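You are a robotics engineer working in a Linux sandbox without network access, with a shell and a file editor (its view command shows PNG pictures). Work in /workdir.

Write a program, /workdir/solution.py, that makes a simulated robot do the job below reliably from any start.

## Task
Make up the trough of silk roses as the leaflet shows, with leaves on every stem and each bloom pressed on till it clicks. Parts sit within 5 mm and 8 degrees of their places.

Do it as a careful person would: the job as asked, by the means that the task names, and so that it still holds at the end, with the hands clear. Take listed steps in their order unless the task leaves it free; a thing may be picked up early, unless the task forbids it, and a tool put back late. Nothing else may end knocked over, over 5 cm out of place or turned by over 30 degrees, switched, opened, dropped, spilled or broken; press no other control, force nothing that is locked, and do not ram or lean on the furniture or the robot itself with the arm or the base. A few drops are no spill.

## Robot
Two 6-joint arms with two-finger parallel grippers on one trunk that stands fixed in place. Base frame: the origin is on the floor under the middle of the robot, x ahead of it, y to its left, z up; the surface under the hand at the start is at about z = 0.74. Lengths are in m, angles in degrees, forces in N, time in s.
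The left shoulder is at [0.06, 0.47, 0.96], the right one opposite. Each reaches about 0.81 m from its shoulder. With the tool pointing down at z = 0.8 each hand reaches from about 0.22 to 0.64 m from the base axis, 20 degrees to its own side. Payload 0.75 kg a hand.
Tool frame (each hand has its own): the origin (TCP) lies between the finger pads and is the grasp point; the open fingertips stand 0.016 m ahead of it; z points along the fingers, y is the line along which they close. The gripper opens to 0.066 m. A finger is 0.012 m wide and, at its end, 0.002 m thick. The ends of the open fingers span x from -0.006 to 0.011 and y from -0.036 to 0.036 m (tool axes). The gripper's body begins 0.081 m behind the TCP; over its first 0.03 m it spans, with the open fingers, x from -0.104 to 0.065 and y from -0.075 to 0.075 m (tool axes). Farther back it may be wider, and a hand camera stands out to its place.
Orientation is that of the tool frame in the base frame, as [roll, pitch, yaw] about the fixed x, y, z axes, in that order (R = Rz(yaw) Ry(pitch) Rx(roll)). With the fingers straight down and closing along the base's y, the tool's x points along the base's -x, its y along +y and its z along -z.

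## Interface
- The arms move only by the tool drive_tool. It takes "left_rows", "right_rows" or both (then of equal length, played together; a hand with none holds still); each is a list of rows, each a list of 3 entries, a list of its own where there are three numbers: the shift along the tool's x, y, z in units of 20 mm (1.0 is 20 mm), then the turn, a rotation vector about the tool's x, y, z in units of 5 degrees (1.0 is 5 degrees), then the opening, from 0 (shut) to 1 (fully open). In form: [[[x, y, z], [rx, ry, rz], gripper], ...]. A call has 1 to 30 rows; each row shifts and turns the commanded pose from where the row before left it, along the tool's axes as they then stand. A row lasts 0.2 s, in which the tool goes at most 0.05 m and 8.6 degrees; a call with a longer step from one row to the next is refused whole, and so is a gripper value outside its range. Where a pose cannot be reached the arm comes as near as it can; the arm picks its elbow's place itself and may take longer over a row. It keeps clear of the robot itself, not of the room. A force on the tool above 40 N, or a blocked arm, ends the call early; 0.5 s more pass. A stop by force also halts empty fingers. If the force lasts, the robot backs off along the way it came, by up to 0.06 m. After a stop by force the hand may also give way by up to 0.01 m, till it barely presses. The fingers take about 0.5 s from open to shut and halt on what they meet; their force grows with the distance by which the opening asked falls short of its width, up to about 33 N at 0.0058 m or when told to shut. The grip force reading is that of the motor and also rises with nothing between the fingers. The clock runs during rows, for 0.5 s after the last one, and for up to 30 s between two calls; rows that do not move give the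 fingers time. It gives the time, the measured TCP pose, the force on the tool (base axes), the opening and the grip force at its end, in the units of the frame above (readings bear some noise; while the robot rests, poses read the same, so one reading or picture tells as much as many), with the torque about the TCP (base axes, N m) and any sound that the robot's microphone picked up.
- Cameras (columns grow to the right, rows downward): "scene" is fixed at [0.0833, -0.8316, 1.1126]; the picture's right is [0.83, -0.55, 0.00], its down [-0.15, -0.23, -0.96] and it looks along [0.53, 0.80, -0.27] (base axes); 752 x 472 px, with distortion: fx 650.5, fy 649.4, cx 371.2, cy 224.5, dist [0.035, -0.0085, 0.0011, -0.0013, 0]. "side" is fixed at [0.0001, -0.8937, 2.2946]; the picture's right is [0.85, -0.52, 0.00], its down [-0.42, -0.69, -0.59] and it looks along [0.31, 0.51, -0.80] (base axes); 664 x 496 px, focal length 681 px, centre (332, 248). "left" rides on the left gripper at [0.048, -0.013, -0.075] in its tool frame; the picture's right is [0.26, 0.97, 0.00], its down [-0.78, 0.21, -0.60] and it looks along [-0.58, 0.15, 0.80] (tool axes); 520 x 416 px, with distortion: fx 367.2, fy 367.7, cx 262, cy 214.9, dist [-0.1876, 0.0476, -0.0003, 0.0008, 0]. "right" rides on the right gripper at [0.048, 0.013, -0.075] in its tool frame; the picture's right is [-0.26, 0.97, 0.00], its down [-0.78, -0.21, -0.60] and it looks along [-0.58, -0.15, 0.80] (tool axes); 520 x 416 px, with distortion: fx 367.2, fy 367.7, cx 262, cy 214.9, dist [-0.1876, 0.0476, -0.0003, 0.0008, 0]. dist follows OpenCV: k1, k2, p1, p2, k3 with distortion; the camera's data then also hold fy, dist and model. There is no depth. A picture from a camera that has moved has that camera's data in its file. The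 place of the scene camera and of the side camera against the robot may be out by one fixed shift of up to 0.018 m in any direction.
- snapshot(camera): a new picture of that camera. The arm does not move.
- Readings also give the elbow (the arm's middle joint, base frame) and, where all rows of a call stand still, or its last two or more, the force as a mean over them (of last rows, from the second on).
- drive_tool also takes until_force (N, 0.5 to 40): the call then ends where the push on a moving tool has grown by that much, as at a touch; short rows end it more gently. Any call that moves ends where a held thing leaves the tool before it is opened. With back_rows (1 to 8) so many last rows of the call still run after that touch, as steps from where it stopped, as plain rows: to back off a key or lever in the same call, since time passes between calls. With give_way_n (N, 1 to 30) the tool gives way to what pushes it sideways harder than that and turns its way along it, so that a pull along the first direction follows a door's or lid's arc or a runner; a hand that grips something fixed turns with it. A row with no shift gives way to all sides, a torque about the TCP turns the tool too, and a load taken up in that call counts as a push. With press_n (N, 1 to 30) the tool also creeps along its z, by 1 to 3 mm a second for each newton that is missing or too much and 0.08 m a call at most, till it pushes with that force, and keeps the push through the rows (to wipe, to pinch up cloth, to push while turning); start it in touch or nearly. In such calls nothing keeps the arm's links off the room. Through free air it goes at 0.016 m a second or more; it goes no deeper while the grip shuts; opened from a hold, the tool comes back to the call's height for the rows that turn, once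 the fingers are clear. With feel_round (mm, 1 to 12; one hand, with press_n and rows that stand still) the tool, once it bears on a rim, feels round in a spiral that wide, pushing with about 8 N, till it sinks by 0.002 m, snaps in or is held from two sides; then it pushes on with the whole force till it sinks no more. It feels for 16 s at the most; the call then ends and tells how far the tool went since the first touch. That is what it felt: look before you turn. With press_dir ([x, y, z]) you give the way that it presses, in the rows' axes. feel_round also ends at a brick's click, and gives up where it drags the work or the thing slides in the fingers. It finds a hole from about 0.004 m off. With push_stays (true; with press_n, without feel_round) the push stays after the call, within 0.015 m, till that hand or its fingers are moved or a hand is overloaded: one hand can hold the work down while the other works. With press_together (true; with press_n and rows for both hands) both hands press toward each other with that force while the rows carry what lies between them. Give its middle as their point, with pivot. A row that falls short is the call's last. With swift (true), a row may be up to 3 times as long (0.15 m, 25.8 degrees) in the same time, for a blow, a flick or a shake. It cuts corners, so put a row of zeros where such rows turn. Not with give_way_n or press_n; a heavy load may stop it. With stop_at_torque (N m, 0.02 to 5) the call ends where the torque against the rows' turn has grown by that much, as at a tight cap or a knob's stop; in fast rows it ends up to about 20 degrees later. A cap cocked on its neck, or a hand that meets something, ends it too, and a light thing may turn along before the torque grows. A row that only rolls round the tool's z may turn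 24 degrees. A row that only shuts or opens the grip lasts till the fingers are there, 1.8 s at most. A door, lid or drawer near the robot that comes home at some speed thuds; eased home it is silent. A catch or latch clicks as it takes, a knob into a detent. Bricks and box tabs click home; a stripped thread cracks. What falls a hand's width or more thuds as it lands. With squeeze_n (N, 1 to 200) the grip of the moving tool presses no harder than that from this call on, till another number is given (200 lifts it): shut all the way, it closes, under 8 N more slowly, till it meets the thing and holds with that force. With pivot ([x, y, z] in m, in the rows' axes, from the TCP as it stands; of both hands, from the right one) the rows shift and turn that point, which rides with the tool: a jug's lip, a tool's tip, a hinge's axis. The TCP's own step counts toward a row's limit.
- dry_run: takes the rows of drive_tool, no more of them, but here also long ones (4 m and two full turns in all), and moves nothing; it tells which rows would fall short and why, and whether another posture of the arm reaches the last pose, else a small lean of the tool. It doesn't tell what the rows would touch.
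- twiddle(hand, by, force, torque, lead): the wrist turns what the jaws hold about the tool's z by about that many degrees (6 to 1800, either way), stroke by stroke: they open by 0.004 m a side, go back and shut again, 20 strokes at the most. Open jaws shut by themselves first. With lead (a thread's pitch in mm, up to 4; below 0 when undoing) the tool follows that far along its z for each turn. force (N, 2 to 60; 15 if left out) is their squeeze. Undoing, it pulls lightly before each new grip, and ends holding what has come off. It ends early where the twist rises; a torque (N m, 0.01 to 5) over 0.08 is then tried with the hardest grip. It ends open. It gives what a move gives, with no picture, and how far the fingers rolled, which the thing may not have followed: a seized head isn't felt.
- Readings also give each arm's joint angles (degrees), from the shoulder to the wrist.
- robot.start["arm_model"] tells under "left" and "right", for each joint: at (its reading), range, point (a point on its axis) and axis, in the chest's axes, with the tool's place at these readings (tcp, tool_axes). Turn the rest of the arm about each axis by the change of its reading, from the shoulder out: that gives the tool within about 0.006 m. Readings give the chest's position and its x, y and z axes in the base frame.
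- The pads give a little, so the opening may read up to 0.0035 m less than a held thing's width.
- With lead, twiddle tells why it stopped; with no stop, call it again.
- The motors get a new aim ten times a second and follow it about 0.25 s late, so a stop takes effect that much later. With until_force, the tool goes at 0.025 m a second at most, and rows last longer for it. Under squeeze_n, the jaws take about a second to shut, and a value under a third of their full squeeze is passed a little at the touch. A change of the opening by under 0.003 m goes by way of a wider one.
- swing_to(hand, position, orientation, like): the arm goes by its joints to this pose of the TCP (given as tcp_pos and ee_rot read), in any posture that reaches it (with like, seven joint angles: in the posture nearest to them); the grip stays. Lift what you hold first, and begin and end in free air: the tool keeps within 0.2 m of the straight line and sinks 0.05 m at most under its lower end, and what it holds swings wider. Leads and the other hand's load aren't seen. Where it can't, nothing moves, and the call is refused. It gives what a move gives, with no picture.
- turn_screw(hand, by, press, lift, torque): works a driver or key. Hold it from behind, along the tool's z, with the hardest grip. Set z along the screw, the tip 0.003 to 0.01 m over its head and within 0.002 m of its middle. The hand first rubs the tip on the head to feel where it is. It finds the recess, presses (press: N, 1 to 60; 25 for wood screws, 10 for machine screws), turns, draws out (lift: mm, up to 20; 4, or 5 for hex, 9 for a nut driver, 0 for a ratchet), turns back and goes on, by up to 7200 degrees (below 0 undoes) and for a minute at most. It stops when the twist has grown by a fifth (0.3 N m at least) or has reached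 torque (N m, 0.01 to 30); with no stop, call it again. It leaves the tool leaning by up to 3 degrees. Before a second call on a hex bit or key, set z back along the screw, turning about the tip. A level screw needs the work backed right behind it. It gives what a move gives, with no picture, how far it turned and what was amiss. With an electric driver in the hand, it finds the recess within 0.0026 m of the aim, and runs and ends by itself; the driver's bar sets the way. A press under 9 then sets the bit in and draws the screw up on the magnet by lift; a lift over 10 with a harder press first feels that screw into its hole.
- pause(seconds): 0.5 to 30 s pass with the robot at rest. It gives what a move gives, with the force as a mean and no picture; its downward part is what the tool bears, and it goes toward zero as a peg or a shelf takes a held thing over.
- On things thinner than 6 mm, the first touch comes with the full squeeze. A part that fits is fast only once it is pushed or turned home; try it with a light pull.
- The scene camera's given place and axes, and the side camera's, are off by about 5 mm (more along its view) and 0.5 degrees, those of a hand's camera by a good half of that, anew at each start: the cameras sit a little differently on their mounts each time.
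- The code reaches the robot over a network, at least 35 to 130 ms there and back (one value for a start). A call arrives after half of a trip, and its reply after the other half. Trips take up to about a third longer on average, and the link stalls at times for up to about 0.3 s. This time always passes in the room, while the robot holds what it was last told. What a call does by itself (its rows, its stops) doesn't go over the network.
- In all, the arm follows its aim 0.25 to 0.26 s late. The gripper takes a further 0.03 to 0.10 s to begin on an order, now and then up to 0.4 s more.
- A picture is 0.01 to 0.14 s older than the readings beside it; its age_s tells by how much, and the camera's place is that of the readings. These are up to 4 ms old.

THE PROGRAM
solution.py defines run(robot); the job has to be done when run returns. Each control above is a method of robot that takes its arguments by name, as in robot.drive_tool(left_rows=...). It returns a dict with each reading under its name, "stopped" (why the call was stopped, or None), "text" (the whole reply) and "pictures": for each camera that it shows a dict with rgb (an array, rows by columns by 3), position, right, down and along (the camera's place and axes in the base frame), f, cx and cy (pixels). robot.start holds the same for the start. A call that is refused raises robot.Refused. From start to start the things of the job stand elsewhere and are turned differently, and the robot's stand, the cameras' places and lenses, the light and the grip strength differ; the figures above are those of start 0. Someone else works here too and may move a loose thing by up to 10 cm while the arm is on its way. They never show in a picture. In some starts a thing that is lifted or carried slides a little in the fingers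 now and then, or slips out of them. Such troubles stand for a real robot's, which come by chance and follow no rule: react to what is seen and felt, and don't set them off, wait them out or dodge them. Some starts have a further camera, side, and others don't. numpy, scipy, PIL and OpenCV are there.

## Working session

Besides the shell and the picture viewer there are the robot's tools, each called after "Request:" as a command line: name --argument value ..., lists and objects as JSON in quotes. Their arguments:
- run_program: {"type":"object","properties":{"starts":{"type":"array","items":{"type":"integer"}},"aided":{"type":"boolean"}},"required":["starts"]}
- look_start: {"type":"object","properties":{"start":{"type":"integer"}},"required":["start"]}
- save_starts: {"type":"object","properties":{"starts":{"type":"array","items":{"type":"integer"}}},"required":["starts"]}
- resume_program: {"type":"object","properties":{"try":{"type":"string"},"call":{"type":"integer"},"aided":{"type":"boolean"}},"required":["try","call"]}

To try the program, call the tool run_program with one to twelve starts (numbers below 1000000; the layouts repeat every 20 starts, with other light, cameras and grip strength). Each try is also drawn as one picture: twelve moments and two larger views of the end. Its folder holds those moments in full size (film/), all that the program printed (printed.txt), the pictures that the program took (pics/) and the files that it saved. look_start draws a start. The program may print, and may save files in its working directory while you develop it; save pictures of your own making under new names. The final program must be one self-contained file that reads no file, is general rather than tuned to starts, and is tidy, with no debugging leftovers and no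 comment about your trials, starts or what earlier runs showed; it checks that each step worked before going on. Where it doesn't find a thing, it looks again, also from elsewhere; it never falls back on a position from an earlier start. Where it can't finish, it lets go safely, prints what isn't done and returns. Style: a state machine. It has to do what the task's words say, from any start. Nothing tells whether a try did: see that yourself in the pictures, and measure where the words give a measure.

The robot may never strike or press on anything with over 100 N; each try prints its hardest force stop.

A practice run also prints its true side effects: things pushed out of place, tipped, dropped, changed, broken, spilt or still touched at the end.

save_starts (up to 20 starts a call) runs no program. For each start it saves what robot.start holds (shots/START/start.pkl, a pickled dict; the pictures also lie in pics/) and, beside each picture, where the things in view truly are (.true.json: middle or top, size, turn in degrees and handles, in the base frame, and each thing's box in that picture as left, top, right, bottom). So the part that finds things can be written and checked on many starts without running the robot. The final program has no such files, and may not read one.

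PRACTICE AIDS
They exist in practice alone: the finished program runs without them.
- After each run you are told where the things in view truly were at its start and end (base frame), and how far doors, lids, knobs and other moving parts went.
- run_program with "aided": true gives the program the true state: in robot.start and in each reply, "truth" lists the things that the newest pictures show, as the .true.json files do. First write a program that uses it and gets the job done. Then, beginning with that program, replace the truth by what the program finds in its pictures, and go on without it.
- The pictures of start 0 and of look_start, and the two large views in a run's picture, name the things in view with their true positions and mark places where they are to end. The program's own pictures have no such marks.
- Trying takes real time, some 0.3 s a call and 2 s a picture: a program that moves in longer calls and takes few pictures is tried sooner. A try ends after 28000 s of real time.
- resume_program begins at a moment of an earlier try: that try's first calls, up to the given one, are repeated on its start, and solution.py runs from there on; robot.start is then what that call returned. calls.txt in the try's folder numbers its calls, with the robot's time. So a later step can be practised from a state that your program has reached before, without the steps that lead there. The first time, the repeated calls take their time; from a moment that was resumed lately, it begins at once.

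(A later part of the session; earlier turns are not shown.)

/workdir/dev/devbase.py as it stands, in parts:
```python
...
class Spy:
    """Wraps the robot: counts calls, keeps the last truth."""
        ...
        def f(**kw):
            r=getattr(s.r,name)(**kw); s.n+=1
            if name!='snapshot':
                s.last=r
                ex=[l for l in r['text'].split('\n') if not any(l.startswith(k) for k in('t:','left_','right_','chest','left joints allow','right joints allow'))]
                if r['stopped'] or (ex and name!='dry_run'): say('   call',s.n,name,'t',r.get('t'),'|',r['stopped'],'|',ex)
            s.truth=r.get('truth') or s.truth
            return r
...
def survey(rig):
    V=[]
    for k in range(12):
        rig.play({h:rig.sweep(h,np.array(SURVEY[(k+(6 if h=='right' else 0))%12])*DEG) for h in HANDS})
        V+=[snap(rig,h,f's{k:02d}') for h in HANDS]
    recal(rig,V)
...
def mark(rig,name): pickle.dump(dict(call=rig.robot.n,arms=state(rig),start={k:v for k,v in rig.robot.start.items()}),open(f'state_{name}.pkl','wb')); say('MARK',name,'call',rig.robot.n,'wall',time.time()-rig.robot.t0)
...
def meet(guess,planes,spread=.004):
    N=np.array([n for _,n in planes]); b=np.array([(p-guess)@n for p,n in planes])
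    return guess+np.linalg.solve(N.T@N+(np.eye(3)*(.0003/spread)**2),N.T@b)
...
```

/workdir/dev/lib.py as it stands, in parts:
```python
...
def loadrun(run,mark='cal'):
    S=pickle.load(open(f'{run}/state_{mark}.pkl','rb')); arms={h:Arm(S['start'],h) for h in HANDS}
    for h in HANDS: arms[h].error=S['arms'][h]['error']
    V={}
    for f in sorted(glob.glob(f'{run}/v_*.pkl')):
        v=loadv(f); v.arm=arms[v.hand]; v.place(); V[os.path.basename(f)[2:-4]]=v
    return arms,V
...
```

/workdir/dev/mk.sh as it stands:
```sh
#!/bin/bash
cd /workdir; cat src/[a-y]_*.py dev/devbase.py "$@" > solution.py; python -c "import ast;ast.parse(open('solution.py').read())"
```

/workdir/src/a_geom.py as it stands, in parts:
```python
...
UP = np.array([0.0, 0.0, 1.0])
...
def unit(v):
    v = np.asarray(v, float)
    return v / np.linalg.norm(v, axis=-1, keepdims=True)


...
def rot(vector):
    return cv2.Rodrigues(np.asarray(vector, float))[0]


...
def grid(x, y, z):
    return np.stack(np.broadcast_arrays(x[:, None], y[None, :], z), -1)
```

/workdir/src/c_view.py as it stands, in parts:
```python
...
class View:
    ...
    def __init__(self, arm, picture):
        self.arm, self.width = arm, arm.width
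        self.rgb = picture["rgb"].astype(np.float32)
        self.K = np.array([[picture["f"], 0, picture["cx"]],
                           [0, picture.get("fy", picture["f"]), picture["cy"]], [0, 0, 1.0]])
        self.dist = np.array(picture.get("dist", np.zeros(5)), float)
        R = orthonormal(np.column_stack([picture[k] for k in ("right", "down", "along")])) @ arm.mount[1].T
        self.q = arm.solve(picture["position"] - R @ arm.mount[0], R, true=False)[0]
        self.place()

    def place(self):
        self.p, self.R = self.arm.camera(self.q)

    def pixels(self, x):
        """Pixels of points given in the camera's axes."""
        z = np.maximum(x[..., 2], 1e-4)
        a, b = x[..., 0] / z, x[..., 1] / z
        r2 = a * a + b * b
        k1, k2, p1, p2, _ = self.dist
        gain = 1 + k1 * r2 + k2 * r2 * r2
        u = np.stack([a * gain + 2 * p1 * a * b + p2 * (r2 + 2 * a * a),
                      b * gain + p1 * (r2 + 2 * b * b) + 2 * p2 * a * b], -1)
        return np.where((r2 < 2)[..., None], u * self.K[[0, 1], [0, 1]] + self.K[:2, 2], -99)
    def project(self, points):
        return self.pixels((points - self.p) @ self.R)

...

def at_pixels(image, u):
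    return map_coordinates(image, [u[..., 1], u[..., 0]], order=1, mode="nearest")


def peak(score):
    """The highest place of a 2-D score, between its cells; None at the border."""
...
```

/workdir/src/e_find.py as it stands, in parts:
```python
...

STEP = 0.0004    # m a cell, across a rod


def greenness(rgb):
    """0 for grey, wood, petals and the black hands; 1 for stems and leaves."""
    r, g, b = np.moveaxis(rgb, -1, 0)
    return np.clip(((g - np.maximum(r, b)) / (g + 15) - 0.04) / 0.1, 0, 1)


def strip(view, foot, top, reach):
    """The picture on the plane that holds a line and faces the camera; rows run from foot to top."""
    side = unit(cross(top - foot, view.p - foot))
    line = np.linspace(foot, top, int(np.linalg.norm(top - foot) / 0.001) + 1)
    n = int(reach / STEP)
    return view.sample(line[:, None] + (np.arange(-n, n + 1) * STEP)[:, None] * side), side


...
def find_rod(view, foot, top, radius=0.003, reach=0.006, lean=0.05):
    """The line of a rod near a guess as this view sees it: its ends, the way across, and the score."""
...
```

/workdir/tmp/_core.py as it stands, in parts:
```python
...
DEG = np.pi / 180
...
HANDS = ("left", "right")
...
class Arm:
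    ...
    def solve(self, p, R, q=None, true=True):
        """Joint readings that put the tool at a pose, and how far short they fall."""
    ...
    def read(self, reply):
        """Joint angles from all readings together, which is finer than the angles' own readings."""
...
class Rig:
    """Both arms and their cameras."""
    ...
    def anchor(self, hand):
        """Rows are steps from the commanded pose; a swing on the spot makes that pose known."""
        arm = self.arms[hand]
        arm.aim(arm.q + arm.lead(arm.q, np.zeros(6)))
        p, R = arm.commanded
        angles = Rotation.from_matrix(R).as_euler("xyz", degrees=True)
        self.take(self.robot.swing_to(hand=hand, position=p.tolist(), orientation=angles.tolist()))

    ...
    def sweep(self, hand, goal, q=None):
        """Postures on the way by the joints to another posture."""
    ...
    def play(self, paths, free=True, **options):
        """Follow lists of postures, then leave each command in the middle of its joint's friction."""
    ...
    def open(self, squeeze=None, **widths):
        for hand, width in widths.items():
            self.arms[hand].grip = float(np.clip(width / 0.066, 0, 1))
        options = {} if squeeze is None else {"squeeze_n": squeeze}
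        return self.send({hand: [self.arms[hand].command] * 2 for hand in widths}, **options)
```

View /workdir/tmp/a.png

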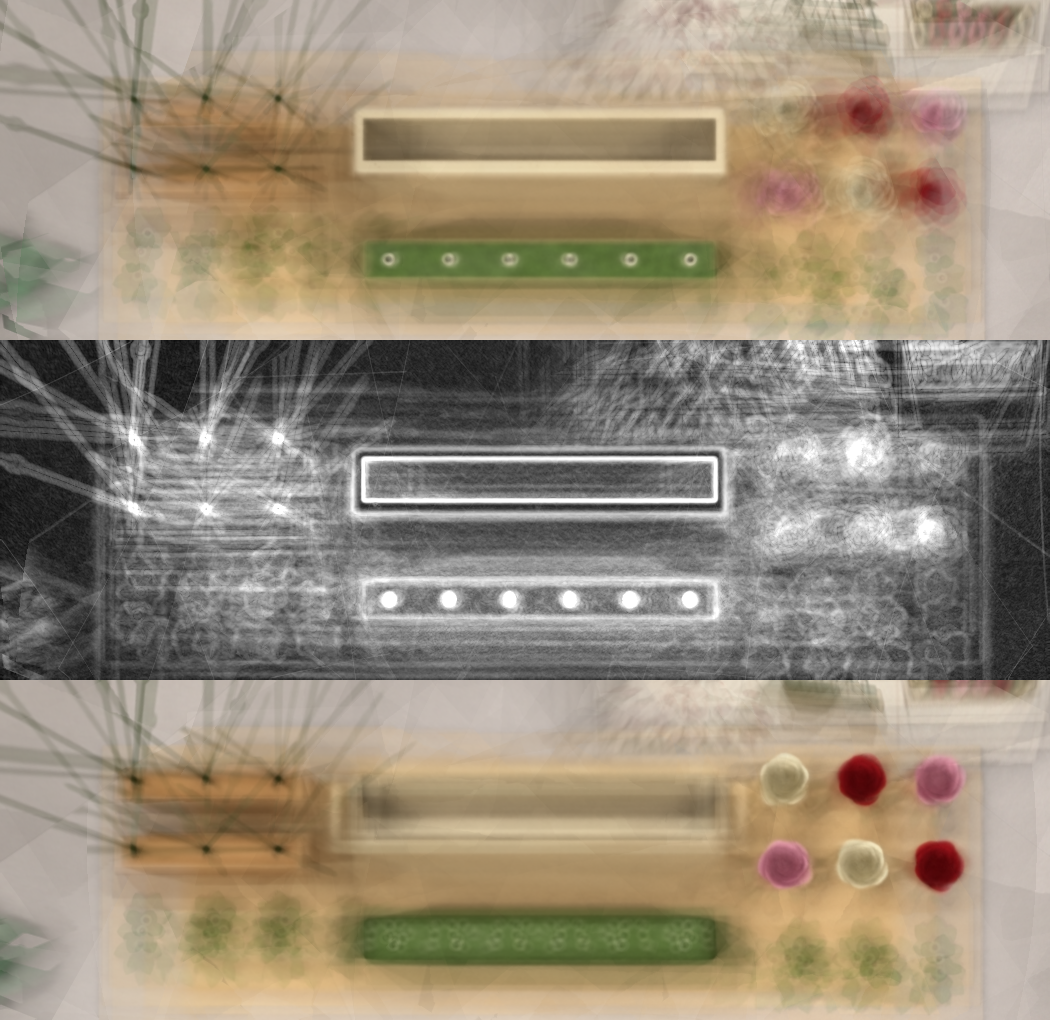

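```bash
cd /workdir && df -h /workdir | tail -1 && du -sh runs && cat > dev/e10.py <<'E'
def main(robot):
    rig=Rig(Spy(robot)); A=rig.arms
    for h in HANDS: rig.anchor(h)
    survey(rig)
    home={h:np.array([40,0,100,0,60,0])*DEG for h in HANDS}
    rig.play({h:rig.sweep(h,home[h]) for h in HANDS}); mark(rig,'cal')
E
dev/mk.sh dev/e10.py
```

```text
/dev/vda        252G  2.3G   79G   3% /
613M	runs
```

Request:
run_program --starts '[2,3,4,5,6,7,8,9]'

```text
start 2: the program ran to its end; ended at 70 s after 39 calls; force stops 0; side effects: none; picture: runs/014_start2/film.png
truly, at the start (base frame, m): stoneware trough middle [0.58, 0.01, 0.778], turned -90.0 degrees; green stem holder middle [0.46, 0.01, 0.776], turned -90.0 degrees; short stem middle [0.55, 0.343, 0.822], turned -90.0 degrees; leaf whorl middle [0.47, 0.405, 0.758], turned -90.0 degrees; medium stem middle [0.551, 0.417, 0.838], turned -90.0 degrees; leaf whorl middle [0.47, 0.33, 0.758], turned -73.0 degrees; long stem middle [0.618, 0.415, 0.853], turned -90.0 degrees; leaf whorl middle [0.47, 0.255, 0.758], turned -56.0 degrees; long stem middle [0.621, 0.271, 0.852], turned -90.0 degrees; leaf whorl middle [0.44, -0.235, 0.758], turned -39.0 degrees; medium stem middle [0.621, 0.345, 0.838], turned -90.0 degrees; leaf whorl middle [0.44, -0.31, 0.758], turned -22.0 degrees; short stem middle [0.55, 0.271, 0.822], turned -90.0 degrees; leaf whorl middle [0.44, -0.385, 0.758], turned -5.0 degrees; cream rose bloom middle [0.621, -0.235, 0.782], turned -90.0 degrees; red rose bloom middle [0.536, -0.388, 0.782], turned -40.0 degrees
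truly, at the end (base frame, m): stoneware trough middle [0.58, 0.01, 0.778], turned -90.0 degrees; green stem holder middle [0.46, 0.01, 0.776], turned -90.0 degrees; short stem middle [0.55, 0.343, 0.822], turned -90.0 degrees; leaf whorl middle [0.47, 0.405, 0.758], turned -90.0 degrees; medium stem middle [0.551, 0.417, 0.838], turned -90.0 degrees; leaf whorl middle [0.47, 0.33, 0.758], turned -73.0 degrees; long stem middle [0.618, 0.415, 0.853], turned -90.0 degrees; leaf whorl middle [0.47, 0.255, 0.758], turned -56.0 degrees; long stem middle [0.621, 0.271, 0.852], turned -90.0 degrees; leaf whorl middle [0.44, -0.235, 0.758], turned -39.0 degrees; medium stem middle [0.621, 0.345, 0.838], turned -90.0 degrees; leaf whorl middle [0.44, -0.31, 0.758], turned -22.0 degrees; short stem middle [0.55, 0.271, 0.822], turned -90.0 degrees; leaf whorl middle [0.44, -0.385, 0.758], turned -5.0 degrees; cream rose bloom middle [0.621, -0.235, 0.782], turned -90.0 degrees; red rose bloom middle [0.536, -0.388, 0.782], turned -40.0 degrees

start 3: the program ran to its end; ended at 73 s after 39 calls; force stops 0; side effects: none; picture: runs/014_start3/film.png
truly, at the start (base frame, m): stoneware trough middle [0.58, 0.01, 0.778], turned -90.0 degrees; green stem holder middle [0.46, 0.01, 0.776], turned -90.0 degrees; short stem middle [0.55, 0.343, 0.822], turned -90.0 degrees; leaf whorl middle [0.47, 0.405, 0.758], turned -90.0 degrees; medium stem middle [0.552, 0.416, 0.838], turned -90.0 degrees; leaf whorl middle [0.47, 0.33, 0.758], turned -73.0 degrees; long stem middle [0.618, 0.415, 0.853], turned -90.0 degrees; leaf whorl middle [0.47, 0.255, 0.758], turned -56.0 degrees; long stem middle [0.621, 0.271, 0.852], turned -90.0 degrees; leaf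 whorl middle [0.44, -0.235, 0.758], turned -39.0 degrees; medium stem middle [0.622, 0.344, 0.838], turned -90.0 degrees; leaf whorl middle [0.44, -0.31, 0.758], turned -22.0 degrees; short stem middle [0.55, 0.271, 0.822], turned -90.0 degrees; leaf whorl middle [0.44, -0.385, 0.758], turned -5.0 degrees; cream rose bloom middle [0.621, -0.235, 0.782], turned -90.0 degrees; red rose bloom middle [0.536, -0.388, 0.782], turned -40.0 degrees
truly, at the end (base frame, m): stoneware trough middle [0.58, 0.01, 0.778], turned -90.0 degrees; green stem holder middle [0.46, 0.01, 0.776], turned -90.0 degrees; short stem middle [0.55, 0.343, 0.822], turned -90.0 degrees; leaf whorl middle [0.47, 0.405, 0.758], turned -90.0 degrees; medium stem middle [0.552, 0.416, 0.838], turned -90.0 degrees; leaf whorl middle [0.47, 0.33, 0.758], turned -73.0 degrees; long stem middle [0.618, 0.415, 0.853], turned -90.0 degrees; leaf whorl middle [0.47, 0.255, 0.758], turned -56.0 degrees; long stem middle [0.621, 0.271, 0.852], turned -90.0 degrees; leaf whorl middle [0.44, -0.235, 0.758], turned -39.0 degrees; medium stem middle [0.622, 0.344, 0.838], turned -90.0 degrees; leaf whorl middle [0.44, -0.31, 0.758], turned -22.0 degrees; short stem middle [0.55, 0.271, 0.822], turned -90.0 degrees; leaf whorl middle [0.44, -0.385, 0.758], turned -5.0 degrees; cream rose bloom middle [0.621, -0.235, 0.782], turned -90.0 degrees; red rose bloom middle [0.536, -0.388, 0.782], turned -40.0 degrees

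start 4: the program ran to its end; ended at 70 s after 39 calls; force stops 0; side effects: none; picture: runs/014_start4/film.png
truly, at the start (base frame, m): stoneware trough middle [0.578, 0.006, 0.778], turned -90.0 degrees; green stem holder middle [0.458, 0.006, 0.776], turned -90.0 degrees; short stem middle [0.549, 0.339, 0.822], turned -90.0 degrees; leaf whorl middle [0.469, 0.401, 0.758], turned -90.0 degrees; medium stem middle [0.551, 0.412, 0.838], turned -90.0 degrees; leaf whorl middle [0.469, 0.326, 0.758], turned -73.0 degrees; long stem middle [0.617, 0.41, 0.853], turned -90.0 degrees; leaf whorl middle [0.469, 0.251, 0.758], turned -56.0 degrees; long stem middle [0.619, 0.266, 0.852], turned -90.0 degrees; leaf whorl middle [0.437, -0.239, 0.758], turned -39.0 degrees; medium stem middle [0.621, 0.34, 0.838], turned -90.0 degrees; leaf whorl middle [0.436, -0.314, 0.758], turned -22.0 degrees; short stem middle [0.549, 0.267, 0.822], turned -90.0 degrees; leaf whorl middle [0.436, -0.389, 0.758], turned -5.0 degrees; cream rose bloom middle [0.618, -0.24, 0.782], turned -90.0 degrees; red rose bloom middle [0.532, -0.392, 0.782], turned -40.0 degrees
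truly, at the end (base frame, m): stoneware trough middle [0.578, 0.006, 0.778], turned -90.0 degrees; green stem holder middle [0.458, 0.006, 0.776], turned -90.0 degrees; short stem middle [0.549, 0.339, 0.822], turned -90.0 degrees; leaf whorl middle [0.469, 0.401, 0.758], turned -90.0 degrees; medium stem middle [0.551, 0.412, 0.838], turned -90.0 degrees; leaf whorl middle [0.469, 0.326, 0.758], turned -73.0 degrees; long stem middle [0.617, 0.41, 0.853], turned -90.0 degrees; leaf whorl middle [0.469, 0.251, 0.758], turned -56.0 degrees; long stem middle [0.619, 0.266, 0.852], turned -90.0 degrees; leaf whorl middle [0.437, -0.239, 0.758], turned -39.0 degrees; medium stem middle [0.621, 0.34, 0.838], turned -90.0 degrees; leaf whorl middle [0.436, -0.314, 0.758], turned -22.0 degrees; short stem middle [0.549, 0.267, 0.822], turned -90.0 degrees; leaf whorl middle [0.436, -0.389, 0.758], turned -5.0 degrees; cream rose bloom middle [0.618, -0.24, 0.782], turned -90.0 degrees; red rose bloom middle [0.532, -0.392, 0.782], turned -40.0 degrees

start 5: the program ran to its end; ended at 70 s after 39 calls; force stops 0; side effects: none; picture: runs/014_start5/film.png
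truly, at the start (base frame, m): stoneware trough middle [0.58, 0.01, 0.778], turned -90.0 degrees; green stem holder middle [0.46, 0.01, 0.776], turned -90.0 degrees; short stem middle [0.55, 0.343, 0.822], turned -90.0 degrees; leaf whorl middle [0.47, 0.405, 0.758], turned -90.0 degrees; medium stem middle [0.551, 0.417, 0.838], turned -90.0 degrees; leaf whorl middle [0.47, 0.33, 0.758], turned -73.0 degrees; long stem middle [0.618, 0.415, 0.853], turned -90.0 degrees; leaf whorl middle [0.47, 0.255, 0.758], turned -56.0 degrees; long stem middle [0.621, 0.271, 0.852], turned -90.0 degrees; leaf whorl middle [0.44, -0.235, 0.758], turned -39.0 degrees; medium stem middle [0.621, 0.345, 0.838], turned -90.0 degrees; leaf whorl middle [0.44, -0.31, 0.758], turned -22.0 degrees; short stem middle [0.55, 0.271, 0.822], turned -90.0 degrees; leaf whorl middle [0.44, -0.385, 0.758], turned -5.0 degrees; cream rose bloom middle [0.621, -0.235, 0.782], turned -90.0 degrees; red rose bloom middle [0.536, -0.388, 0.782], turned -40.0 degrees
truly, at the end (base frame, m): stoneware trough middle [0.58, 0.01, 0.778], turned -90.0 degrees; green stem holder middle [0.46, 0.01, 0.776], turned -90.0 degrees; short stem middle [0.55, 0.343, 0.822], turned -90.0 degrees; leaf whorl middle [0.47, 0.405, 0.758], turned -90.0 degrees; medium stem middle [0.551, 0.417, 0.838], turned -90.0 degrees; leaf whorl middle [0.47, 0.33, 0.758], turned -73.0 degrees; long stem middle [0.618, 0.415, 0.853], turned -90.0 degrees; leaf whorl middle [0.47, 0.255, 0.758], turned -56.0 degrees; long stem middle [0.621, 0.271, 0.852], turned -90.0 degrees; leaf whorl middle [0.44, -0.235, 0.758], turned -39.0 degrees; medium stem middle [0.621, 0.345, 0.838], turned -90.0 degrees; leaf whorl middle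 [0.44, -0.31, 0.758], turned -22.0 degrees; short stem middle [0.55, 0.271, 0.822], turned -90.0 degrees; leaf whorl middle [0.44, -0.385, 0.758], turned -5.0 degrees; cream rose bloom middle [0.621, -0.235, 0.782], turned -90.0 degrees; red rose bloom middle [0.536, -0.388, 0.782], turned -40.0 degrees

start 6: the program ran to its end; ended at 69 s after 39 calls; force stops 0; side effects: none; picture: runs/014_start6/film.png
truly, at the start (base frame, m): stoneware trough middle [0.58, 0.01, 0.778], turned -90.0 degrees; green stem holder middle [0.46, 0.01, 0.776], turned -90.0 degrees; short stem middle [0.55, 0.343, 0.822], turned -90.0 degrees; leaf whorl middle [0.47, 0.405, 0.758], turned -90.0 degrees; medium stem middle [0.552, 0.416, 0.838], turned -90.0 degrees; leaf whorl middle [0.47, 0.33, 0.758], turned -73.0 degrees; long stem middle [0.618, 0.415, 0.853], turned -90.0 degrees; leaf whorl middle [0.47, 0.255, 0.758], turned -56.0 degrees; long stem middle [0.621, 0.271, 0.852], turned -90.0 degrees; leaf whorl middle [0.44, -0.235, 0.758], turned -39.0 degrees; medium stem middle [0.622, 0.344, 0.838], turned -90.0 degrees; leaf whorl middle [0.44, -0.31, 0.758], turned -22.0 degrees; short stem middle [0.55, 0.271, 0.822], turned -90.0 degrees; leaf whorl middle [0.44, -0.385, 0.758], turned -5.0 degrees; cream rose bloom middle [0.621, -0.235, 0.782], turned -90.0 degrees; red rose bloom middle [0.536, -0.388, 0.782], turned -40.0 degrees
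truly, at the end (base frame, m): stoneware trough middle [0.58, 0.01, 0.778], turned -90.0 degrees; green stem holder middle [0.46, 0.01, 0.776], turned -90.0 degrees; short stem middle [0.55, 0.343, 0.822], turned -90.0 degrees; leaf whorl middle [0.47, 0.405, 0.758], turned -90.0 degrees; medium stem middle [0.552, 0.416, 0.838], turned -90.0 degrees; leaf whorl middle [0.47, 0.33, 0.758], turned -73.0 degrees; long stem middle [0.618, 0.415, 0.853], turned -90.0 degrees; leaf whorl middle [0.47, 0.255, 0.758], turned -56.0 degrees; long stem middle [0.621, 0.271, 0.852], turned -90.0 degrees; leaf whorl middle [0.44, -0.235, 0.758], turned -39.0 degrees; medium stem middle [0.622, 0.344, 0.838], turned -90.0 degrees; leaf whorl middle [0.44, -0.31, 0.758], turned -22.0 degrees; short stem middle [0.55, 0.271, 0.822], turned -90.0 degrees; leaf whorl middle [0.44, -0.385, 0.758], turned -5.0 degrees; cream rose bloom middle [0.621, -0.235, 0.782], turned -90.0 degrees; red rose bloom middle [0.536, -0.388, 0.782], turned -40.0 degrees

start 7: the program ran to its end; ended at 68 s after 39 calls; force stops 0; side effects: none; picture: runs/014_start7/film.png
truly, at the start (base frame, m): stoneware trough middle [0.58, 0.01, 0.778], turned -90.0 degrees; green stem holder middle [0.46, 0.01, 0.776], turned -90.0 degrees; short stem middle [0.55, 0.343, 0.822], turned -90.0 degrees; leaf whorl middle [0.47, 0.405, 0.758], turned -90.0 degrees; medium stem middle [0.551, 0.417, 0.838], turned -90.0 degrees; leaf whorl middle [0.47, 0.33, 0.758], turned -73.0 degrees; long stem middle [0.618, 0.415, 0.853], turned -90.0 degrees; leaf whorl middle [0.47, 0.255, 0.758], turned -56.0 degrees; long stem middle [0.621, 0.271, 0.852], turned -90.0 degrees; leaf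 whorl middle [0.44, -0.235, 0.758], turned -39.0 degrees; medium stem middle [0.621, 0.345, 0.838], turned -90.0 degrees; leaf whorl middle [0.44, -0.31, 0.758], turned -22.0 degrees; short stem middle [0.55, 0.271, 0.822], turned -90.0 degrees; leaf whorl middle [0.44, -0.385, 0.758], turned -5.0 degrees; cream rose bloom middle [0.621, -0.235, 0.782], turned -90.0 degrees; red rose bloom middle [0.536, -0.388, 0.782], turned -40.0 degrees
truly, at the end (base frame, m): stoneware trough middle [0.58, 0.01, 0.778], turned -90.0 degrees; green stem holder middle [0.46, 0.01, 0.776], turned -90.0 degrees; short stem middle [0.55, 0.343, 0.822], turned -90.0 degrees; leaf whorl middle [0.47, 0.405, 0.758], turned -90.0 degrees; medium stem middle [0.551, 0.417, 0.838], turned -90.0 degrees; leaf whorl middle [0.47, 0.33, 0.758], turned -73.0 degrees; long stem middle [0.618, 0.415, 0.853], turned -90.0 degrees; leaf whorl middle [0.47, 0.255, 0.758], turned -56.0 degrees; long stem middle [0.621, 0.271, 0.852], turned -90.0 degrees; leaf whorl middle [0.44, -0.235, 0.758], turned -39.0 degrees; medium stem middle [0.621, 0.345, 0.838], turned -90.0 degrees; leaf whorl middle [0.44, -0.31, 0.758], turned -22.0 degrees; short stem middle [0.55, 0.271, 0.822], turned -90.0 degrees; leaf whorl middle [0.44, -0.385, 0.758], turned -5.0 degrees; cream rose bloom middle [0.621, -0.235, 0.782], turned -90.0 degrees; red rose bloom middle [0.536, -0.388, 0.782], turned -40.0 degrees

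start 8: the program ran to its end; ended at 73 s after 39 calls; force stops 0; side effects: none; picture: runs/014_start8/film.png
truly, at the start (base frame, m): stoneware trough middle [0.58, 0.01, 0.778], turned -90.0 degrees; green stem holder middle [0.46, 0.01, 0.776], turned -90.0 degrees; short stem middle [0.55, 0.343, 0.822], turned -90.0 degrees; leaf whorl middle [0.47, 0.405, 0.758], turned -90.0 degrees; medium stem middle [0.551, 0.417, 0.838], turned -90.0 degrees; leaf whorl middle [0.47, 0.33, 0.758], turned -73.0 degrees; long stem middle [0.618, 0.415, 0.853], turned -90.0 degrees; leaf whorl middle [0.47, 0.255, 0.758], turned -56.0 degrees; long stem middle [0.621, 0.271, 0.852], turned -90.0 degrees; leaf whorl middle [0.44, -0.235, 0.758], turned -39.0 degrees; medium stem middle [0.621, 0.345, 0.838], turned -90.0 degrees; leaf whorl middle [0.44, -0.31, 0.758], turned -22.0 degrees; short stem middle [0.55, 0.271, 0.822], turned -90.0 degrees; leaf whorl middle [0.44, -0.385, 0.758], turned -5.0 degrees; cream rose bloom middle [0.621, -0.235, 0.782], turned -90.0 degrees; red rose bloom middle [0.536, -0.388, 0.782], turned -40.0 degrees
truly, at the end (base frame, m): stoneware trough middle [0.58, 0.01, 0.778], turned -90.0 degrees; green stem holder middle [0.46, 0.01, 0.776], turned -90.0 degrees; short stem middle [0.55, 0.343, 0.822], turned -90.0 degrees; leaf whorl middle [0.47, 0.405, 0.758], turned -90.0 degrees; medium stem middle [0.551, 0.417, 0.838], turned -90.0 degrees; leaf whorl middle [0.47, 0.33, 0.758], turned -73.0 degrees; long stem middle [0.618, 0.415, 0.853], turned -90.0 degrees; leaf whorl middle [0.47, 0.255, 0.758], turned -56.0 degrees; long stem middle [0.621, 0.271, 0.852], turned -90.0 degrees; leaf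 whorl middle [0.44, -0.235, 0.758], turned -39.0 degrees; medium stem middle [0.621, 0.345, 0.838], turned -90.0 degrees; leaf whorl middle [0.44, -0.31, 0.758], turned -22.0 degrees; short stem middle [0.55, 0.271, 0.822], turned -90.0 degrees; leaf whorl middle [0.44, -0.385, 0.758], turned -5.0 degrees; cream rose bloom middle [0.621, -0.235, 0.782], turned -90.0 degrees; red rose bloom middle [0.536, -0.388, 0.782], turned -40.0 degrees

start 9: the program ran to its end; ended at 71 s after 39 calls; force stops 0; side effects: none; picture: runs/014_start9/film.png
truly, at the start (base frame, m): stoneware trough middle [0.58, 0.01, 0.778], turned -90.0 degrees; green stem holder middle [0.46, 0.01, 0.776], turned -90.0 degrees; short stem middle [0.55, 0.343, 0.822], turned -90.0 degrees; leaf whorl middle [0.47, 0.405, 0.758], turned -90.0 degrees; medium stem middle [0.552, 0.416, 0.838], turned -90.0 degrees; leaf whorl middle [0.47, 0.33, 0.758], turned -73.0 degrees; long stem middle [0.618, 0.415, 0.853], turned -90.0 degrees; leaf whorl middle [0.47, 0.255, 0.758], turned -56.0 degrees; long stem middle [0.621, 0.271, 0.852], turned -90.0 degrees; leaf whorl middle [0.44, -0.235, 0.758], turned -39.0 degrees; medium stem middle [0.622, 0.344, 0.838], turned -90.0 degrees; leaf whorl middle [0.44, -0.31, 0.758], turned -22.0 degrees; short stem middle [0.55, 0.271, 0.822], turned -90.0 degrees; leaf whorl middle [0.44, -0.385, 0.758], turned -5.0 degrees; cream rose bloom middle [0.621, -0.235, 0.782], turned -90.0 degrees; red rose bloom middle [0.536, -0.388, 0.782], turned -40.0 degrees
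truly, at the end (base frame, m): stoneware trough middle [0.58, 0.01, 0.778], turned -90.0 degrees; green stem holder middle [0.46, 0.01, 0.776], turned -90.0 degrees; short stem middle [0.55, 0.343, 0.822], turned -90.0 degrees; leaf whorl middle [0.47, 0.405, 0.758], turned -90.0 degrees; medium stem middle [0.552, 0.416, 0.838], turned -90.0 degrees; leaf whorl middle [0.47, 0.33, 0.758], turned -73.0 degrees; long stem middle [0.618, 0.415, 0.853], turned -90.0 degrees; leaf whorl middle [0.47, 0.255, 0.758], turned -56.0 degrees; long stem middle [0.621, 0.271, 0.852], turned -90.0 degrees; leaf whorl middle [0.44, -0.235, 0.758], turned -39.0 degrees; medium stem middle [0.622, 0.344, 0.838], turned -90.0 degrees; leaf whorl middle [0.44, -0.31, 0.758], turned -22.0 degrees; short stem middle [0.55, 0.271, 0.822], turned -90.0 degrees; leaf whorl middle [0.44, -0.385, 0.758], turned -5.0 degrees; cream rose bloom middle [0.621, -0.235, 0.782], turned -90.0 degrees; red rose bloom middle [0.536, -0.388, 0.782], turned -40.0 degrees
```

```bash
cd /workdir && for s in 2 3 4 5 6 7 8 9; do grep -E "^(cal|gauge)" runs/014_start$s/log.txt | tr '\n' ' ' | cut -c1-200; echo; done
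python - <<'E'
s=open('src/c_view.py').read()
s=s.replace('''        self.place()

    def place(self):''','''        self.place()

    @cached_property
    def clear(self):
        """1 where the picture shows anything but the black hands."""
        high = self.rgb.max(2)
        black = np.float32((high < 95) & (high - self.rgb.min(2) < 0.3 * high + 4))
        return 1 - cv2.dilate(cv2.morphologyEx(black, cv2.MORPH_OPEN, np.ones((5, 5))), np.ones((7, 7)))

    @cached_property
    def green(self):
        return greenness(cv2.GaussianBlur(self.rgb, (0, 0), 0.7))

    def place(self):''')
s=s.replace('''def at_pixels(''','''def greenness(rgb):
    """0 for grey, wood, petals and the black hands; 1 for stems and leaves."""
    r, g, b = np.moveaxis(rgb, -1, 0)
    return np.clip(((g - np.maximum(r, b)) / (g + 15) - 0.04) / 0.1, 0, 1)


def at_pixels(''')
open('src/c_view.py','w').write(s)
s=open('src/a_geom.py').read()
s="from functools import cached_property\n\n"+s
open('src/a_geom.py','w').write(s)
s=open('src/e_find.py').read()
a=s.index('def greenness'); b=s.index('def strip')
s=s[:a]+s[b:]
s+='''def meet(guess, sightings, spread=0.004):
    """The place that agrees best with a guess and with (point, way across) pairs from several views."""
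    across = np.reshape([side for _, side in sightings], (-1, 3))
    offsets = np.array([(point - guess) @ side for point, side in sightings])
    return guess + np.linalg.solve(across.T @ across + np.eye(3) * (0.0003 / spread) ** 2, across.T @ offsets)


def blend(views, points, image="rgb", steep=0.0):
    """The mean of what the views show at some points, and how many of them see each point."""
    total, count = 0, 0
    for view in views:
        sight = points - view.p
        distance = np.linalg.norm(sight, axis=-1)
        u = view.project(points).astype(np.float32)
        shown, clear = (cv2.remap(getattr(view, name), u[..., 0], u[..., 1], cv2.INTER_LINEAR)
                        for name in (image, "clear"))
        seen = np.float32((clear > 0.99) & (-sight[..., 2] > (steep or -1) * distance) & (distance < 0.6))
        total, count = total + (shown.T * seen.T).T, count + seen
    return (total.T / np.maximum(count, 1).T).T, count


def summits(score, floor, apart):
    cells = np.argwhere((score > floor) & (score == maximum_filter(score, apart)))
    found = []
    for cell in sorted(cells, key=lambda c: -score[tuple(c)]):
        if all(np.abs(cell - other).max() > apart / 2 for other in found):
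            found.append(cell)
    return found


def table_grid(z, step):
    return grid(np.arange(0.28, 0.8, step), np.arange(-0.6, 0.6, step), z)


def find_trough(views, board):
    """The middle of the trough's mouth and the bearing of its length: a light rim around a dark hollow."""
    half = np.array(TROUGH_MOUTH) / 2

    def template(angle, step, size):
        u, v = np.abs(np.moveaxis(grid(*(np.arange(-n, n + 1) * step for n in size), 0) @ rot(UP * angle * DEG), -1, 0))[:2]
        out = np.maximum(u - half[0], v - half[1])
        rim, hollow = (np.clip((0.004 - np.abs(out - at)) / step + 0.5, 0, 1) for at in (0.004, -0.004))
        weight = np.where(u - half[0] > v - half[1], 4, 1)
        return np.float32(weight * (rim / (weight * rim).sum() - hollow / (weight * hollow).sum()))

    def brightness(points):
        image, count = blend(views, points, steep=0.35)
        return np.where(count > 1, np.log(image[..., 0] + 20), np.log(150)).astype(np.float32), image

    points = table_grid(board + TROUGH_HEIGHT, 0.003)
    grey, image = brightness(points)
    plain = 1 - cv2.dilate(np.float32(cv2.blur(greenness(image), (5, 5)) > 0.5), np.ones((5, 5)))
    scores = {a: cv2.filter2D(grey, -1, template(a, 0.003, (63, 63))) * plain for a in np.arange(0, 180, 1.5)}
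    angle = max(scores, key=lambda a: scores[a].max())
    middle = points[np.unravel_index(scores[angle].argmax(), grey.shape)]
    for _ in range(2):
        R = rot(UP * angle * DEG)
        grey = brightness(middle + grid(np.arange(-200, 201) * 0.001, np.arange(-40, 41) * 0.001, 0) @ R.T)[0]
        turns = np.arange(-1.5, 1.6, 0.25)
        score = np.array([cv2.matchTemplate(grey, template(a, 0.001, (192, 34)), cv2.TM_CCORR) for a in turns])
        k, i, j = np.unravel_index(score.argmax(), score.shape)
        shift, turn = peak(score[k]), peak(score[:, i])
        if shift is None or turn is None or score.max() < 0.12:
            return None
        middle = middle + R @ np.r_[(shift - [8, 6]) * 0.001, 0]
        angle += turns[0] + 0.25 * turn[0]
    return middle, angle, score.max()


def find_upright_stems(views, board):
    """Feet and lengths of the standing stems: columns that are green from every side."""
    points = table_grid(board + 0.08, 0.002)
    green, count = blend(views, points, "green")
    found = []
    for cell in summits(cv2.blur(green * (count > 2), (2, 2)), 0.45, 9):
        foot = points[tuple(cell)] - 0.08 * UP
        rods = [find_rod(view, foot + 0.05 * UP, foot + 0.125 * UP, reach=0.004) for view in views
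                if np.linalg.norm(view.p - foot) < 0.5]
        rods = [((low + high) / 2, side) for low, high, side, score in rods if score > 0.3]
        if len(rods) > 2:
            foot = meet(foot + 0.0875 * UP, rods) * [1, 1, 0] + board * UP
            heights = np.arange(0.05, 0.23, 0.001)
            green, count = blend(views, foot + heights[None, :, None] * UP, "green")
            top = heights[np.cumsum((green[0] - 0.55) * count[0]).argmax()]
            if top > 0.11:
                found.append((foot, top, len(rods)))
    return found


def bloom_colour(rgb):
    ratio = (rgb[1] + 5) / (rgb[0] + 5)
    return "red" if ratio < 0.33 else "pink" if ratio < 0.74 else "cream"


def find_upright_blooms(views, board):
    """Middles and colours of the standing blooms: discs that differ in hue from all that is around them."""
    step = 0.0015
    points = table_grid(board + 0.041, step)
    image, count = blend(views, points, steep=0.35)
    light = np.log(image + 10)
    hue = np.dstack([light[..., 1] - light[..., 0], light[..., 2] - light[..., 1]])
    k = np.arange(-22, 23) * step
    r, angle = np.hypot(k[:, None], k), np.arctan2(k[:, None], k)
    sectors = []
    for a in np.arange(0, 360, 36) * DEG:
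        inner, outer = ((np.cos(angle - a) > 0.93) * np.clip((0.003 - np.abs(r - at)) / step + 0.5, 0, 1)
                        for at in (0.0195, 0.0275))
        sectors.append(cv2.filter2D(hue, -1, np.float32(inner / inner.sum() - outer / outer.sum())))
    mean = np.mean(sectors, 0)
    contrast = np.sort((sectors * unit(mean + 1e-9)).sum(-1), 0)
    score = contrast[1:6].mean(0) * (contrast[1] > 0.01) * (cv2.blur(count, (21, 21)) > 1.9)
    score *= cv2.blur(greenness(image), (21, 21)) < 0.15
    return [(points[i, j], image[i - 8:i + 9, j - 8:j + 9].mean((0, 1)), score[i, j]) for i, j in summits(score, 0.02, 41)]


'''
s=s.replace("STEP = 0.0004 ","TROUGH_MOUTH, TROUGH_HEIGHT = (0.352, 0.042), 0.058\nSTEP = 0.0004 ")
open('src/e_find.py','w').write(s)
E
cd dev; cat > s2.py <<'E'
from lib import *
for run in ['008_start0','008_start1']+[f'014_start{s}' for s in range(2,10)]:
    arms,V=loadrun('/workdir/runs/'+run); V=[v for k,v in V.items() if k[0]=='s']; t0=time.time()
    T=find_trough(V,.749); t1=time.time(); S=find_upright_stems(V,.749); t2=time.time(); B=find_upright_blooms(V,.749)
    print(run,T,np.diff([t0,t1,t2,time.time()]).round(1))
    print('  ',' '.join(f'({f[0]*1e3:.1f},{f[1]*1e3:.1f},{t*1e3:.0f},{n})' for f,t,n in sorted(S,key=lambda s:s[0][1]+s[0][0]*5)))
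    print('  ',' '.join(f'({f[0]*1e3:.0f},{f[1]*1e3:.0f},{(c[1]+5)/(c[0]+5):.2f},{n:.2f})' for f,c,n in B))
E
python s2.py
```

```text
cal 17.458560595 130 [0.1761 0.296  0.4071] 0.750872610996248 gauge -0.44769491464279987 [-0.0025  0.0008 -0.0019] 12 [0.0001 0.0004 0.0001] 

cal 17.66785945 121 [0.1981 0.4042 0.6152] 0.7504449826152342 gauge 0.506737771920872 [-0.0006 -0.0006 -0.0014] 12 [0.0001 0.0002 0.0002] 

cal 17.420754049 122 [0.1638 0.3309 0.4781] 0.7500729612195114 gauge 0.46573245700373495 [ 0.002   0.0033 -0.0011] 12 [0.0002 0.0001 0.0002] 

cal 17.857453416 128 [0.1777 0.3899 0.5741] 0.7519134785508209 gauge -0.6729955125576422 [-0.     -0.0002 -0.0029] 12 [0.0005 0.0003 0.0002] 

cal 17.874752063 130 [0.1764 0.3713 0.4382] 0.7509862605259972 gauge 0.13240216350249764 [-0.0032 -0.0017 -0.002 ] 12 [0.0001 0.0002 0.0001] 

cal 16.891371276999998 128 [0.1491 0.2817 0.4219] 0.7483313505029614 gauge -0.4394278384799403 [0.0008 0.0002 0.0007] 12 [0.0002 0.0003 0.0001] 

cal 17.699987183 125 [0.1565 0.3715 0.6627] 0.7476042577498296 gauge -0.1686965431215456 [0.002  0.001  0.0014] 12 [0.0002 0.0001 0.0002] 

cal 17.55239683 125 [0.2386 0.4443 0.6675] 0.7480865593503991 gauge 0.00548868171722686 [0.0001 0.0012 0.0009] 12 [0.0002 0.0006 0.0002] 

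008_start0 (array([0.5795, 0.0098, 0.807 ]), np.float64(89.96700550394598), np.float32(0.37417203)) [1.8 1.5 1.7]
   (623.6,344.5,161,4)
   (535,-389,0.14,1.27) (619,-314,0.14,1.17) (535,-236,0.55,0.38) (619,-389,0.56,0.32) (729,-381,0.75,0.10) (535,-312,0.90,0.10) (603,409,0.76,0.07) (465,340,0.95,0.07) (433,-335,0.94,0.07) (459,271,0.94,0.05) (433,-266,0.92,0.05) (619,-234,0.89,0.05) (484,400,0.89,0.04) (442,-390,0.92,0.04) (613,319,0.75,0.04) (609,279,0.75,0.04) (435,402,0.90,0.04) (409,-380,0.91,0.04) (547,432,0.83,0.04) (456,-176,0.95,0.03) (735,-272,0.95,0.03) (564,-146,0.90,0.03) (544,252,0.76,0.03) (564,168,0.90,0.02) (432,180,0.89,0.02) (688,-311,0.92,0.02) (637,42,0.87,0.02) (481,198,0.89,0.02) (706,411,0.97,0.02) (543,313,0.74,0.02)
008_start1 (array([0.5798, 0.0102, 0.807 ]), np.float64(90.01561579387635), np.float32(0.39051867)) [1.9 1.2 1.6]
   (624.5,343.8,163,3) (619.3,415.5,193,3)
   (535,-389,0.13,1.27) (622,-312,0.13,1.22) (537,-234,0.55,0.38) (621,-390,0.55,0.33) (535,-312,0.89,0.10) (603,405,0.75,0.08) (432,-320,0.95,0.06) (465,342,0.93,0.06) (727,-381,0.89,0.06) (607,277,0.74,0.06) (456,-252,0.91,0.06) (462,282,0.93,0.05) (621,-234,0.89,0.05) (409,-378,0.91,0.04) (436,399,0.91,0.04) (613,318,0.75,0.04) (549,432,0.83,0.04) (468,408,0.92,0.04) (544,252,0.76,0.03) (711,-261,0.92,0.03) (456,-177,0.94,0.03) (693,-317,0.91,0.03) (564,-140,0.89,0.03) (564,160,0.89,0.03) (763,-299,0.94,0.02)
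014_start2 (array([0.5802, 0.0104, 0.807 ]), np.float64(90.09553279355168), np.float32(0.3898542)) [1.8 1.3 1.5]
   
   (537,-389,0.14,1.29) (622,-312,0.14,1.25) (537,-234,0.57,0.38) (622,-392,0.58,0.34) (717,-417,0.68,0.10) (535,-312,0.93,0.09) (433,-332,0.99,0.08) (715,-461,0.70,0.07) (462,273,0.98,0.07) (610,381,0.73,0.06) (610,429,0.81,0.06) (438,-258,0.98,0.06) (609,277,0.75,0.06) (799,-281,0.98,0.06) (466,340,0.93,0.05) (621,-234,0.92,0.05) (441,-390,0.96,0.05) (613,316,0.75,0.05) (543,415,0.75,0.04) (471,411,0.93,0.04) (436,400,0.91,0.04) (687,-321,0.95,0.04) (456,-177,0.97,0.03) (709,409,0.97,0.03) (544,276,0.76,0.03) (708,-269,0.97,0.03) (564,-140,0.92,0.03) (601,222,0.83,0.03) (564,181,0.89,0.02) (403,339,0.84,0.02)
014_start3 (array([0.58  , 0.0099, 0.807 ]), np.float64(89.9961401062319), np.float32(0.37109384)) [1.7 1.6 1.6]
   (549.6,343.2,142,6) (617.9,414.7,197,3)
   (537,-389,0.15,1.28) (622,-312,0.15,1.24) (537,-236,0.60,0.37) (621,-390,0.60,0.34) (729,-380,0.71,0.12) (535,-312,0.96,0.10) (609,381,0.76,0.07) (433,-333,1.01,0.07) (612,427,0.83,0.06) (432,-266,0.99,0.06) (463,276,1.01,0.06) (466,340,0.97,0.05) (409,-378,0.98,0.05) (613,318,0.78,0.05) (541,412,0.78,0.04) (621,-234,0.95,0.04) (607,277,0.78,0.04) (436,399,0.96,0.04) (468,406,0.96,0.04) (705,-239,0.98,0.03) (454,-179,0.98,0.03) (639,268,0.90,0.03) (544,252,0.80,0.03) (672,-255,0.98,0.03) (562,-146,0.95,0.02) (564,165,0.94,0.02) (642,21,0.92,0.02) (403,337,0.89,0.02)
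014_start4 (array([0.5799, 0.0098, 0.807 ]), np.float64(89.94969336502254), np.float32(0.3623507)) [1.9 1.4 1.9]
   (549.9,343.3,142,7) (551.7,416.6,169,4) (620.4,271.5,202,4) (621.3,344.6,169,4) (618.5,415.2,201,3)
   (535,-389,0.15,1.31) (621,-312,0.15,1.26) (535,-236,0.60,0.36) (619,-389,0.59,0.33) (535,-312,0.96,0.09) (715,-389,0.72,0.09) (714,-432,0.72,0.08) (610,394,0.84,0.06) (441,-257,1.02,0.06) (610,429,0.90,0.06) (435,-333,1.00,0.06) (480,270,1.03,0.06) (465,340,1.05,0.06) (610,279,0.83,0.05) (621,-236,0.97,0.05) (613,316,0.83,0.05) (543,415,0.84,0.04) (409,-380,0.97,0.04) (471,411,1.03,0.04) (436,400,1.02,0.04) (726,-258,1.01,0.03) (544,252,0.84,0.03) (564,-149,0.97,0.03) (685,-294,0.99,0.03) (564,166,0.98,0.03) (456,-180,0.98,0.03) (403,337,0.93,0.02) (672,-366,1.00,0.02)
014_start5 (array([0.5801, 0.0098, 0.807 ]), np.float64(89.99804725963622), np.float32(0.41774678)) [1.9 1.4 1.5]
   (551.5,416.7,167,4) (622.6,344.2,165,3) (618.4,415.5,183,3)
   (535,-389,0.14,1.32) (622,-312,0.13,1.28) (537,-234,0.55,0.39) (621,-390,0.55,0.35) (720,-404,0.66,0.12) (535,-312,0.89,0.10) (721,-447,0.66,0.09) (433,-332,0.94,0.07) (433,-266,0.93,0.07) (610,388,0.74,0.06) (460,271,0.96,0.06) (466,339,0.96,0.06) (621,-234,0.89,0.05) (610,277,0.75,0.05) (409,-380,0.90,0.04) (688,-311,0.91,0.04) (486,400,0.90,0.04) (436,399,0.92,0.04) (543,411,0.76,0.04) (616,318,0.76,0.03) (456,-176,0.94,0.03) (544,250,0.77,0.03) (564,-141,0.89,0.03) (705,-252,0.92,0.03) (673,-348,0.93,0.03) (604,222,0.83,0.02) (432,181,0.90,0.02) (564,165,0.90,0.02) (543,315,0.75,0.02) (799,-264,0.92,0.02)
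014_start6 (array([0.58  , 0.0101, 0.807 ]), np.float64(90.03146226797253), np.float32(0.3699647)) [1.8 1.6 1.6]
   
   (537,-389,0.15,1.26) (622,-312,0.15,1.20) (537,-234,0.58,0.37) (621,-390,0.58,0.32) (724,-374,0.80,0.10) (535,-312,0.93,0.09) (612,427,0.81,0.07) (441,-258,1.00,0.06) (460,273,0.98,0.06) (412,-317,0.95,0.06) (466,345,0.95,0.06) (607,277,0.76,0.05) (615,318,0.76,0.05) (621,-234,0.93,0.05) (444,-390,0.97,0.05) (541,411,0.76,0.04) (436,400,0.93,0.04) (468,408,0.95,0.04) (799,-255,0.98,0.03) (544,252,0.79,0.03) (456,-177,0.97,0.03) (564,-153,0.93,0.03) (564,162,0.92,0.03) (504,363,0.81,0.03) (687,-308,0.96,0.03) (705,-245,0.96,0.03) (673,-264,0.95,0.03) (397,358,0.88,0.02)
014_start7 (array([0.5797, 0.0103, 0.807 ]), np.float64(90.0655263401568), np.float32(0.37670806)) [1.8 1.5 1.7]
   (552.4,416.7,166,4) (621.0,271.4,199,4) (619.3,415.5,199,3)
   (535,-389,0.15,1.25) (622,-312,0.15,1.16) (537,-234,0.60,0.37) (621,-390,0.61,0.32) (729,-399,0.81,0.10) (535,-312,0.97,0.10) (607,387,0.75,0.07) (432,-333,1.03,0.06) (465,342,0.96,0.05) (459,273,0.99,0.05) (607,427,0.83,0.05) (439,-258,1.01,0.05) (612,316,0.77,0.05) (621,-234,0.96,0.05) (607,280,0.78,0.04) (441,-390,1.01,0.04) (471,411,0.95,0.04) (436,399,0.93,0.04) (544,421,0.80,0.04) (799,-291,1.03,0.03) (544,252,0.80,0.03) (706,-279,1.01,0.03) (673,-257,1.00,0.03) (724,-161,0.93,0.03) (564,-147,0.96,0.03) (564,177,0.92,0.02) (618,243,0.83,0.02) (543,315,0.77,0.02) (687,-333,1.00,0.02)
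014_start8 (array([0.5794, 0.0099, 0.807 ]), np.float64(90.01171294040978), np.float32(0.39862978)) [2.3 1.6 1.8]
   (551.8,416.7,169,4) (582.4,411.0,124,3) (620.5,272.0,200,3) (618.7,415.5,200,3)
   (535,-389,0.15,1.20) (619,-312,0.15,1.18) (535,-236,0.58,0.38) (619,-390,0.60,0.32) (535,-311,0.95,0.11) (715,-399,0.80,0.10) (604,408,0.77,0.07) (433,-332,0.99,0.07) (714,-485,0.86,0.07) (463,274,1.00,0.06) (543,411,0.76,0.06) (466,340,0.96,0.06) (433,-264,0.97,0.06) (619,-234,0.94,0.05) (612,316,0.76,0.05) (436,400,0.92,0.04) (411,-380,0.97,0.04) (444,-390,0.98,0.04) (729,-290,1.00,0.04) (484,399,0.90,0.04) (607,274,0.77,0.03) (544,253,0.79,0.03) (774,-272,0.96,0.02) (687,-333,0.98,0.02) (564,-150,0.93,0.02) (564,160,0.92,0.02)
014_start9 (array([0.5799, 0.0102, 0.807 ]), np.float64(90.00952807301655), np.float32(0.38213485)) [2.1 1.4 1.5]
   (550.5,343.6,142,6) (552.2,416.9,168,4) (582.9,410.9,121,3) (620.8,272.0,196,3) (619.2,415.6,199,3)
   (535,-389,0.14,1.30) (622,-312,0.14,1.25) (535,-236,0.55,0.39) (621,-390,0.55,0.34) (718,-398,0.75,0.10) (535,-312,0.89,0.10) (462,273,0.99,0.08) (435,-335,0.93,0.07) (610,429,0.83,0.06) (466,342,0.96,0.06) (607,375,0.75,0.06) (438,-258,0.95,0.06) (714,-462,0.71,0.06) (607,279,0.76,0.05) (799,-282,0.94,0.05) (619,-234,0.89,0.05) (543,411,0.77,0.05) (442,-390,0.91,0.04) (612,318,0.77,0.04) (436,400,0.94,0.04) (544,276,0.77,0.03) (685,-327,0.90,0.03) (705,-270,0.93,0.03) (562,166,0.91,0.02) (562,-143,0.89,0.02) (453,-183,0.90,0.02) (601,222,0.84,0.02) (403,339,0.86,0.02)
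```

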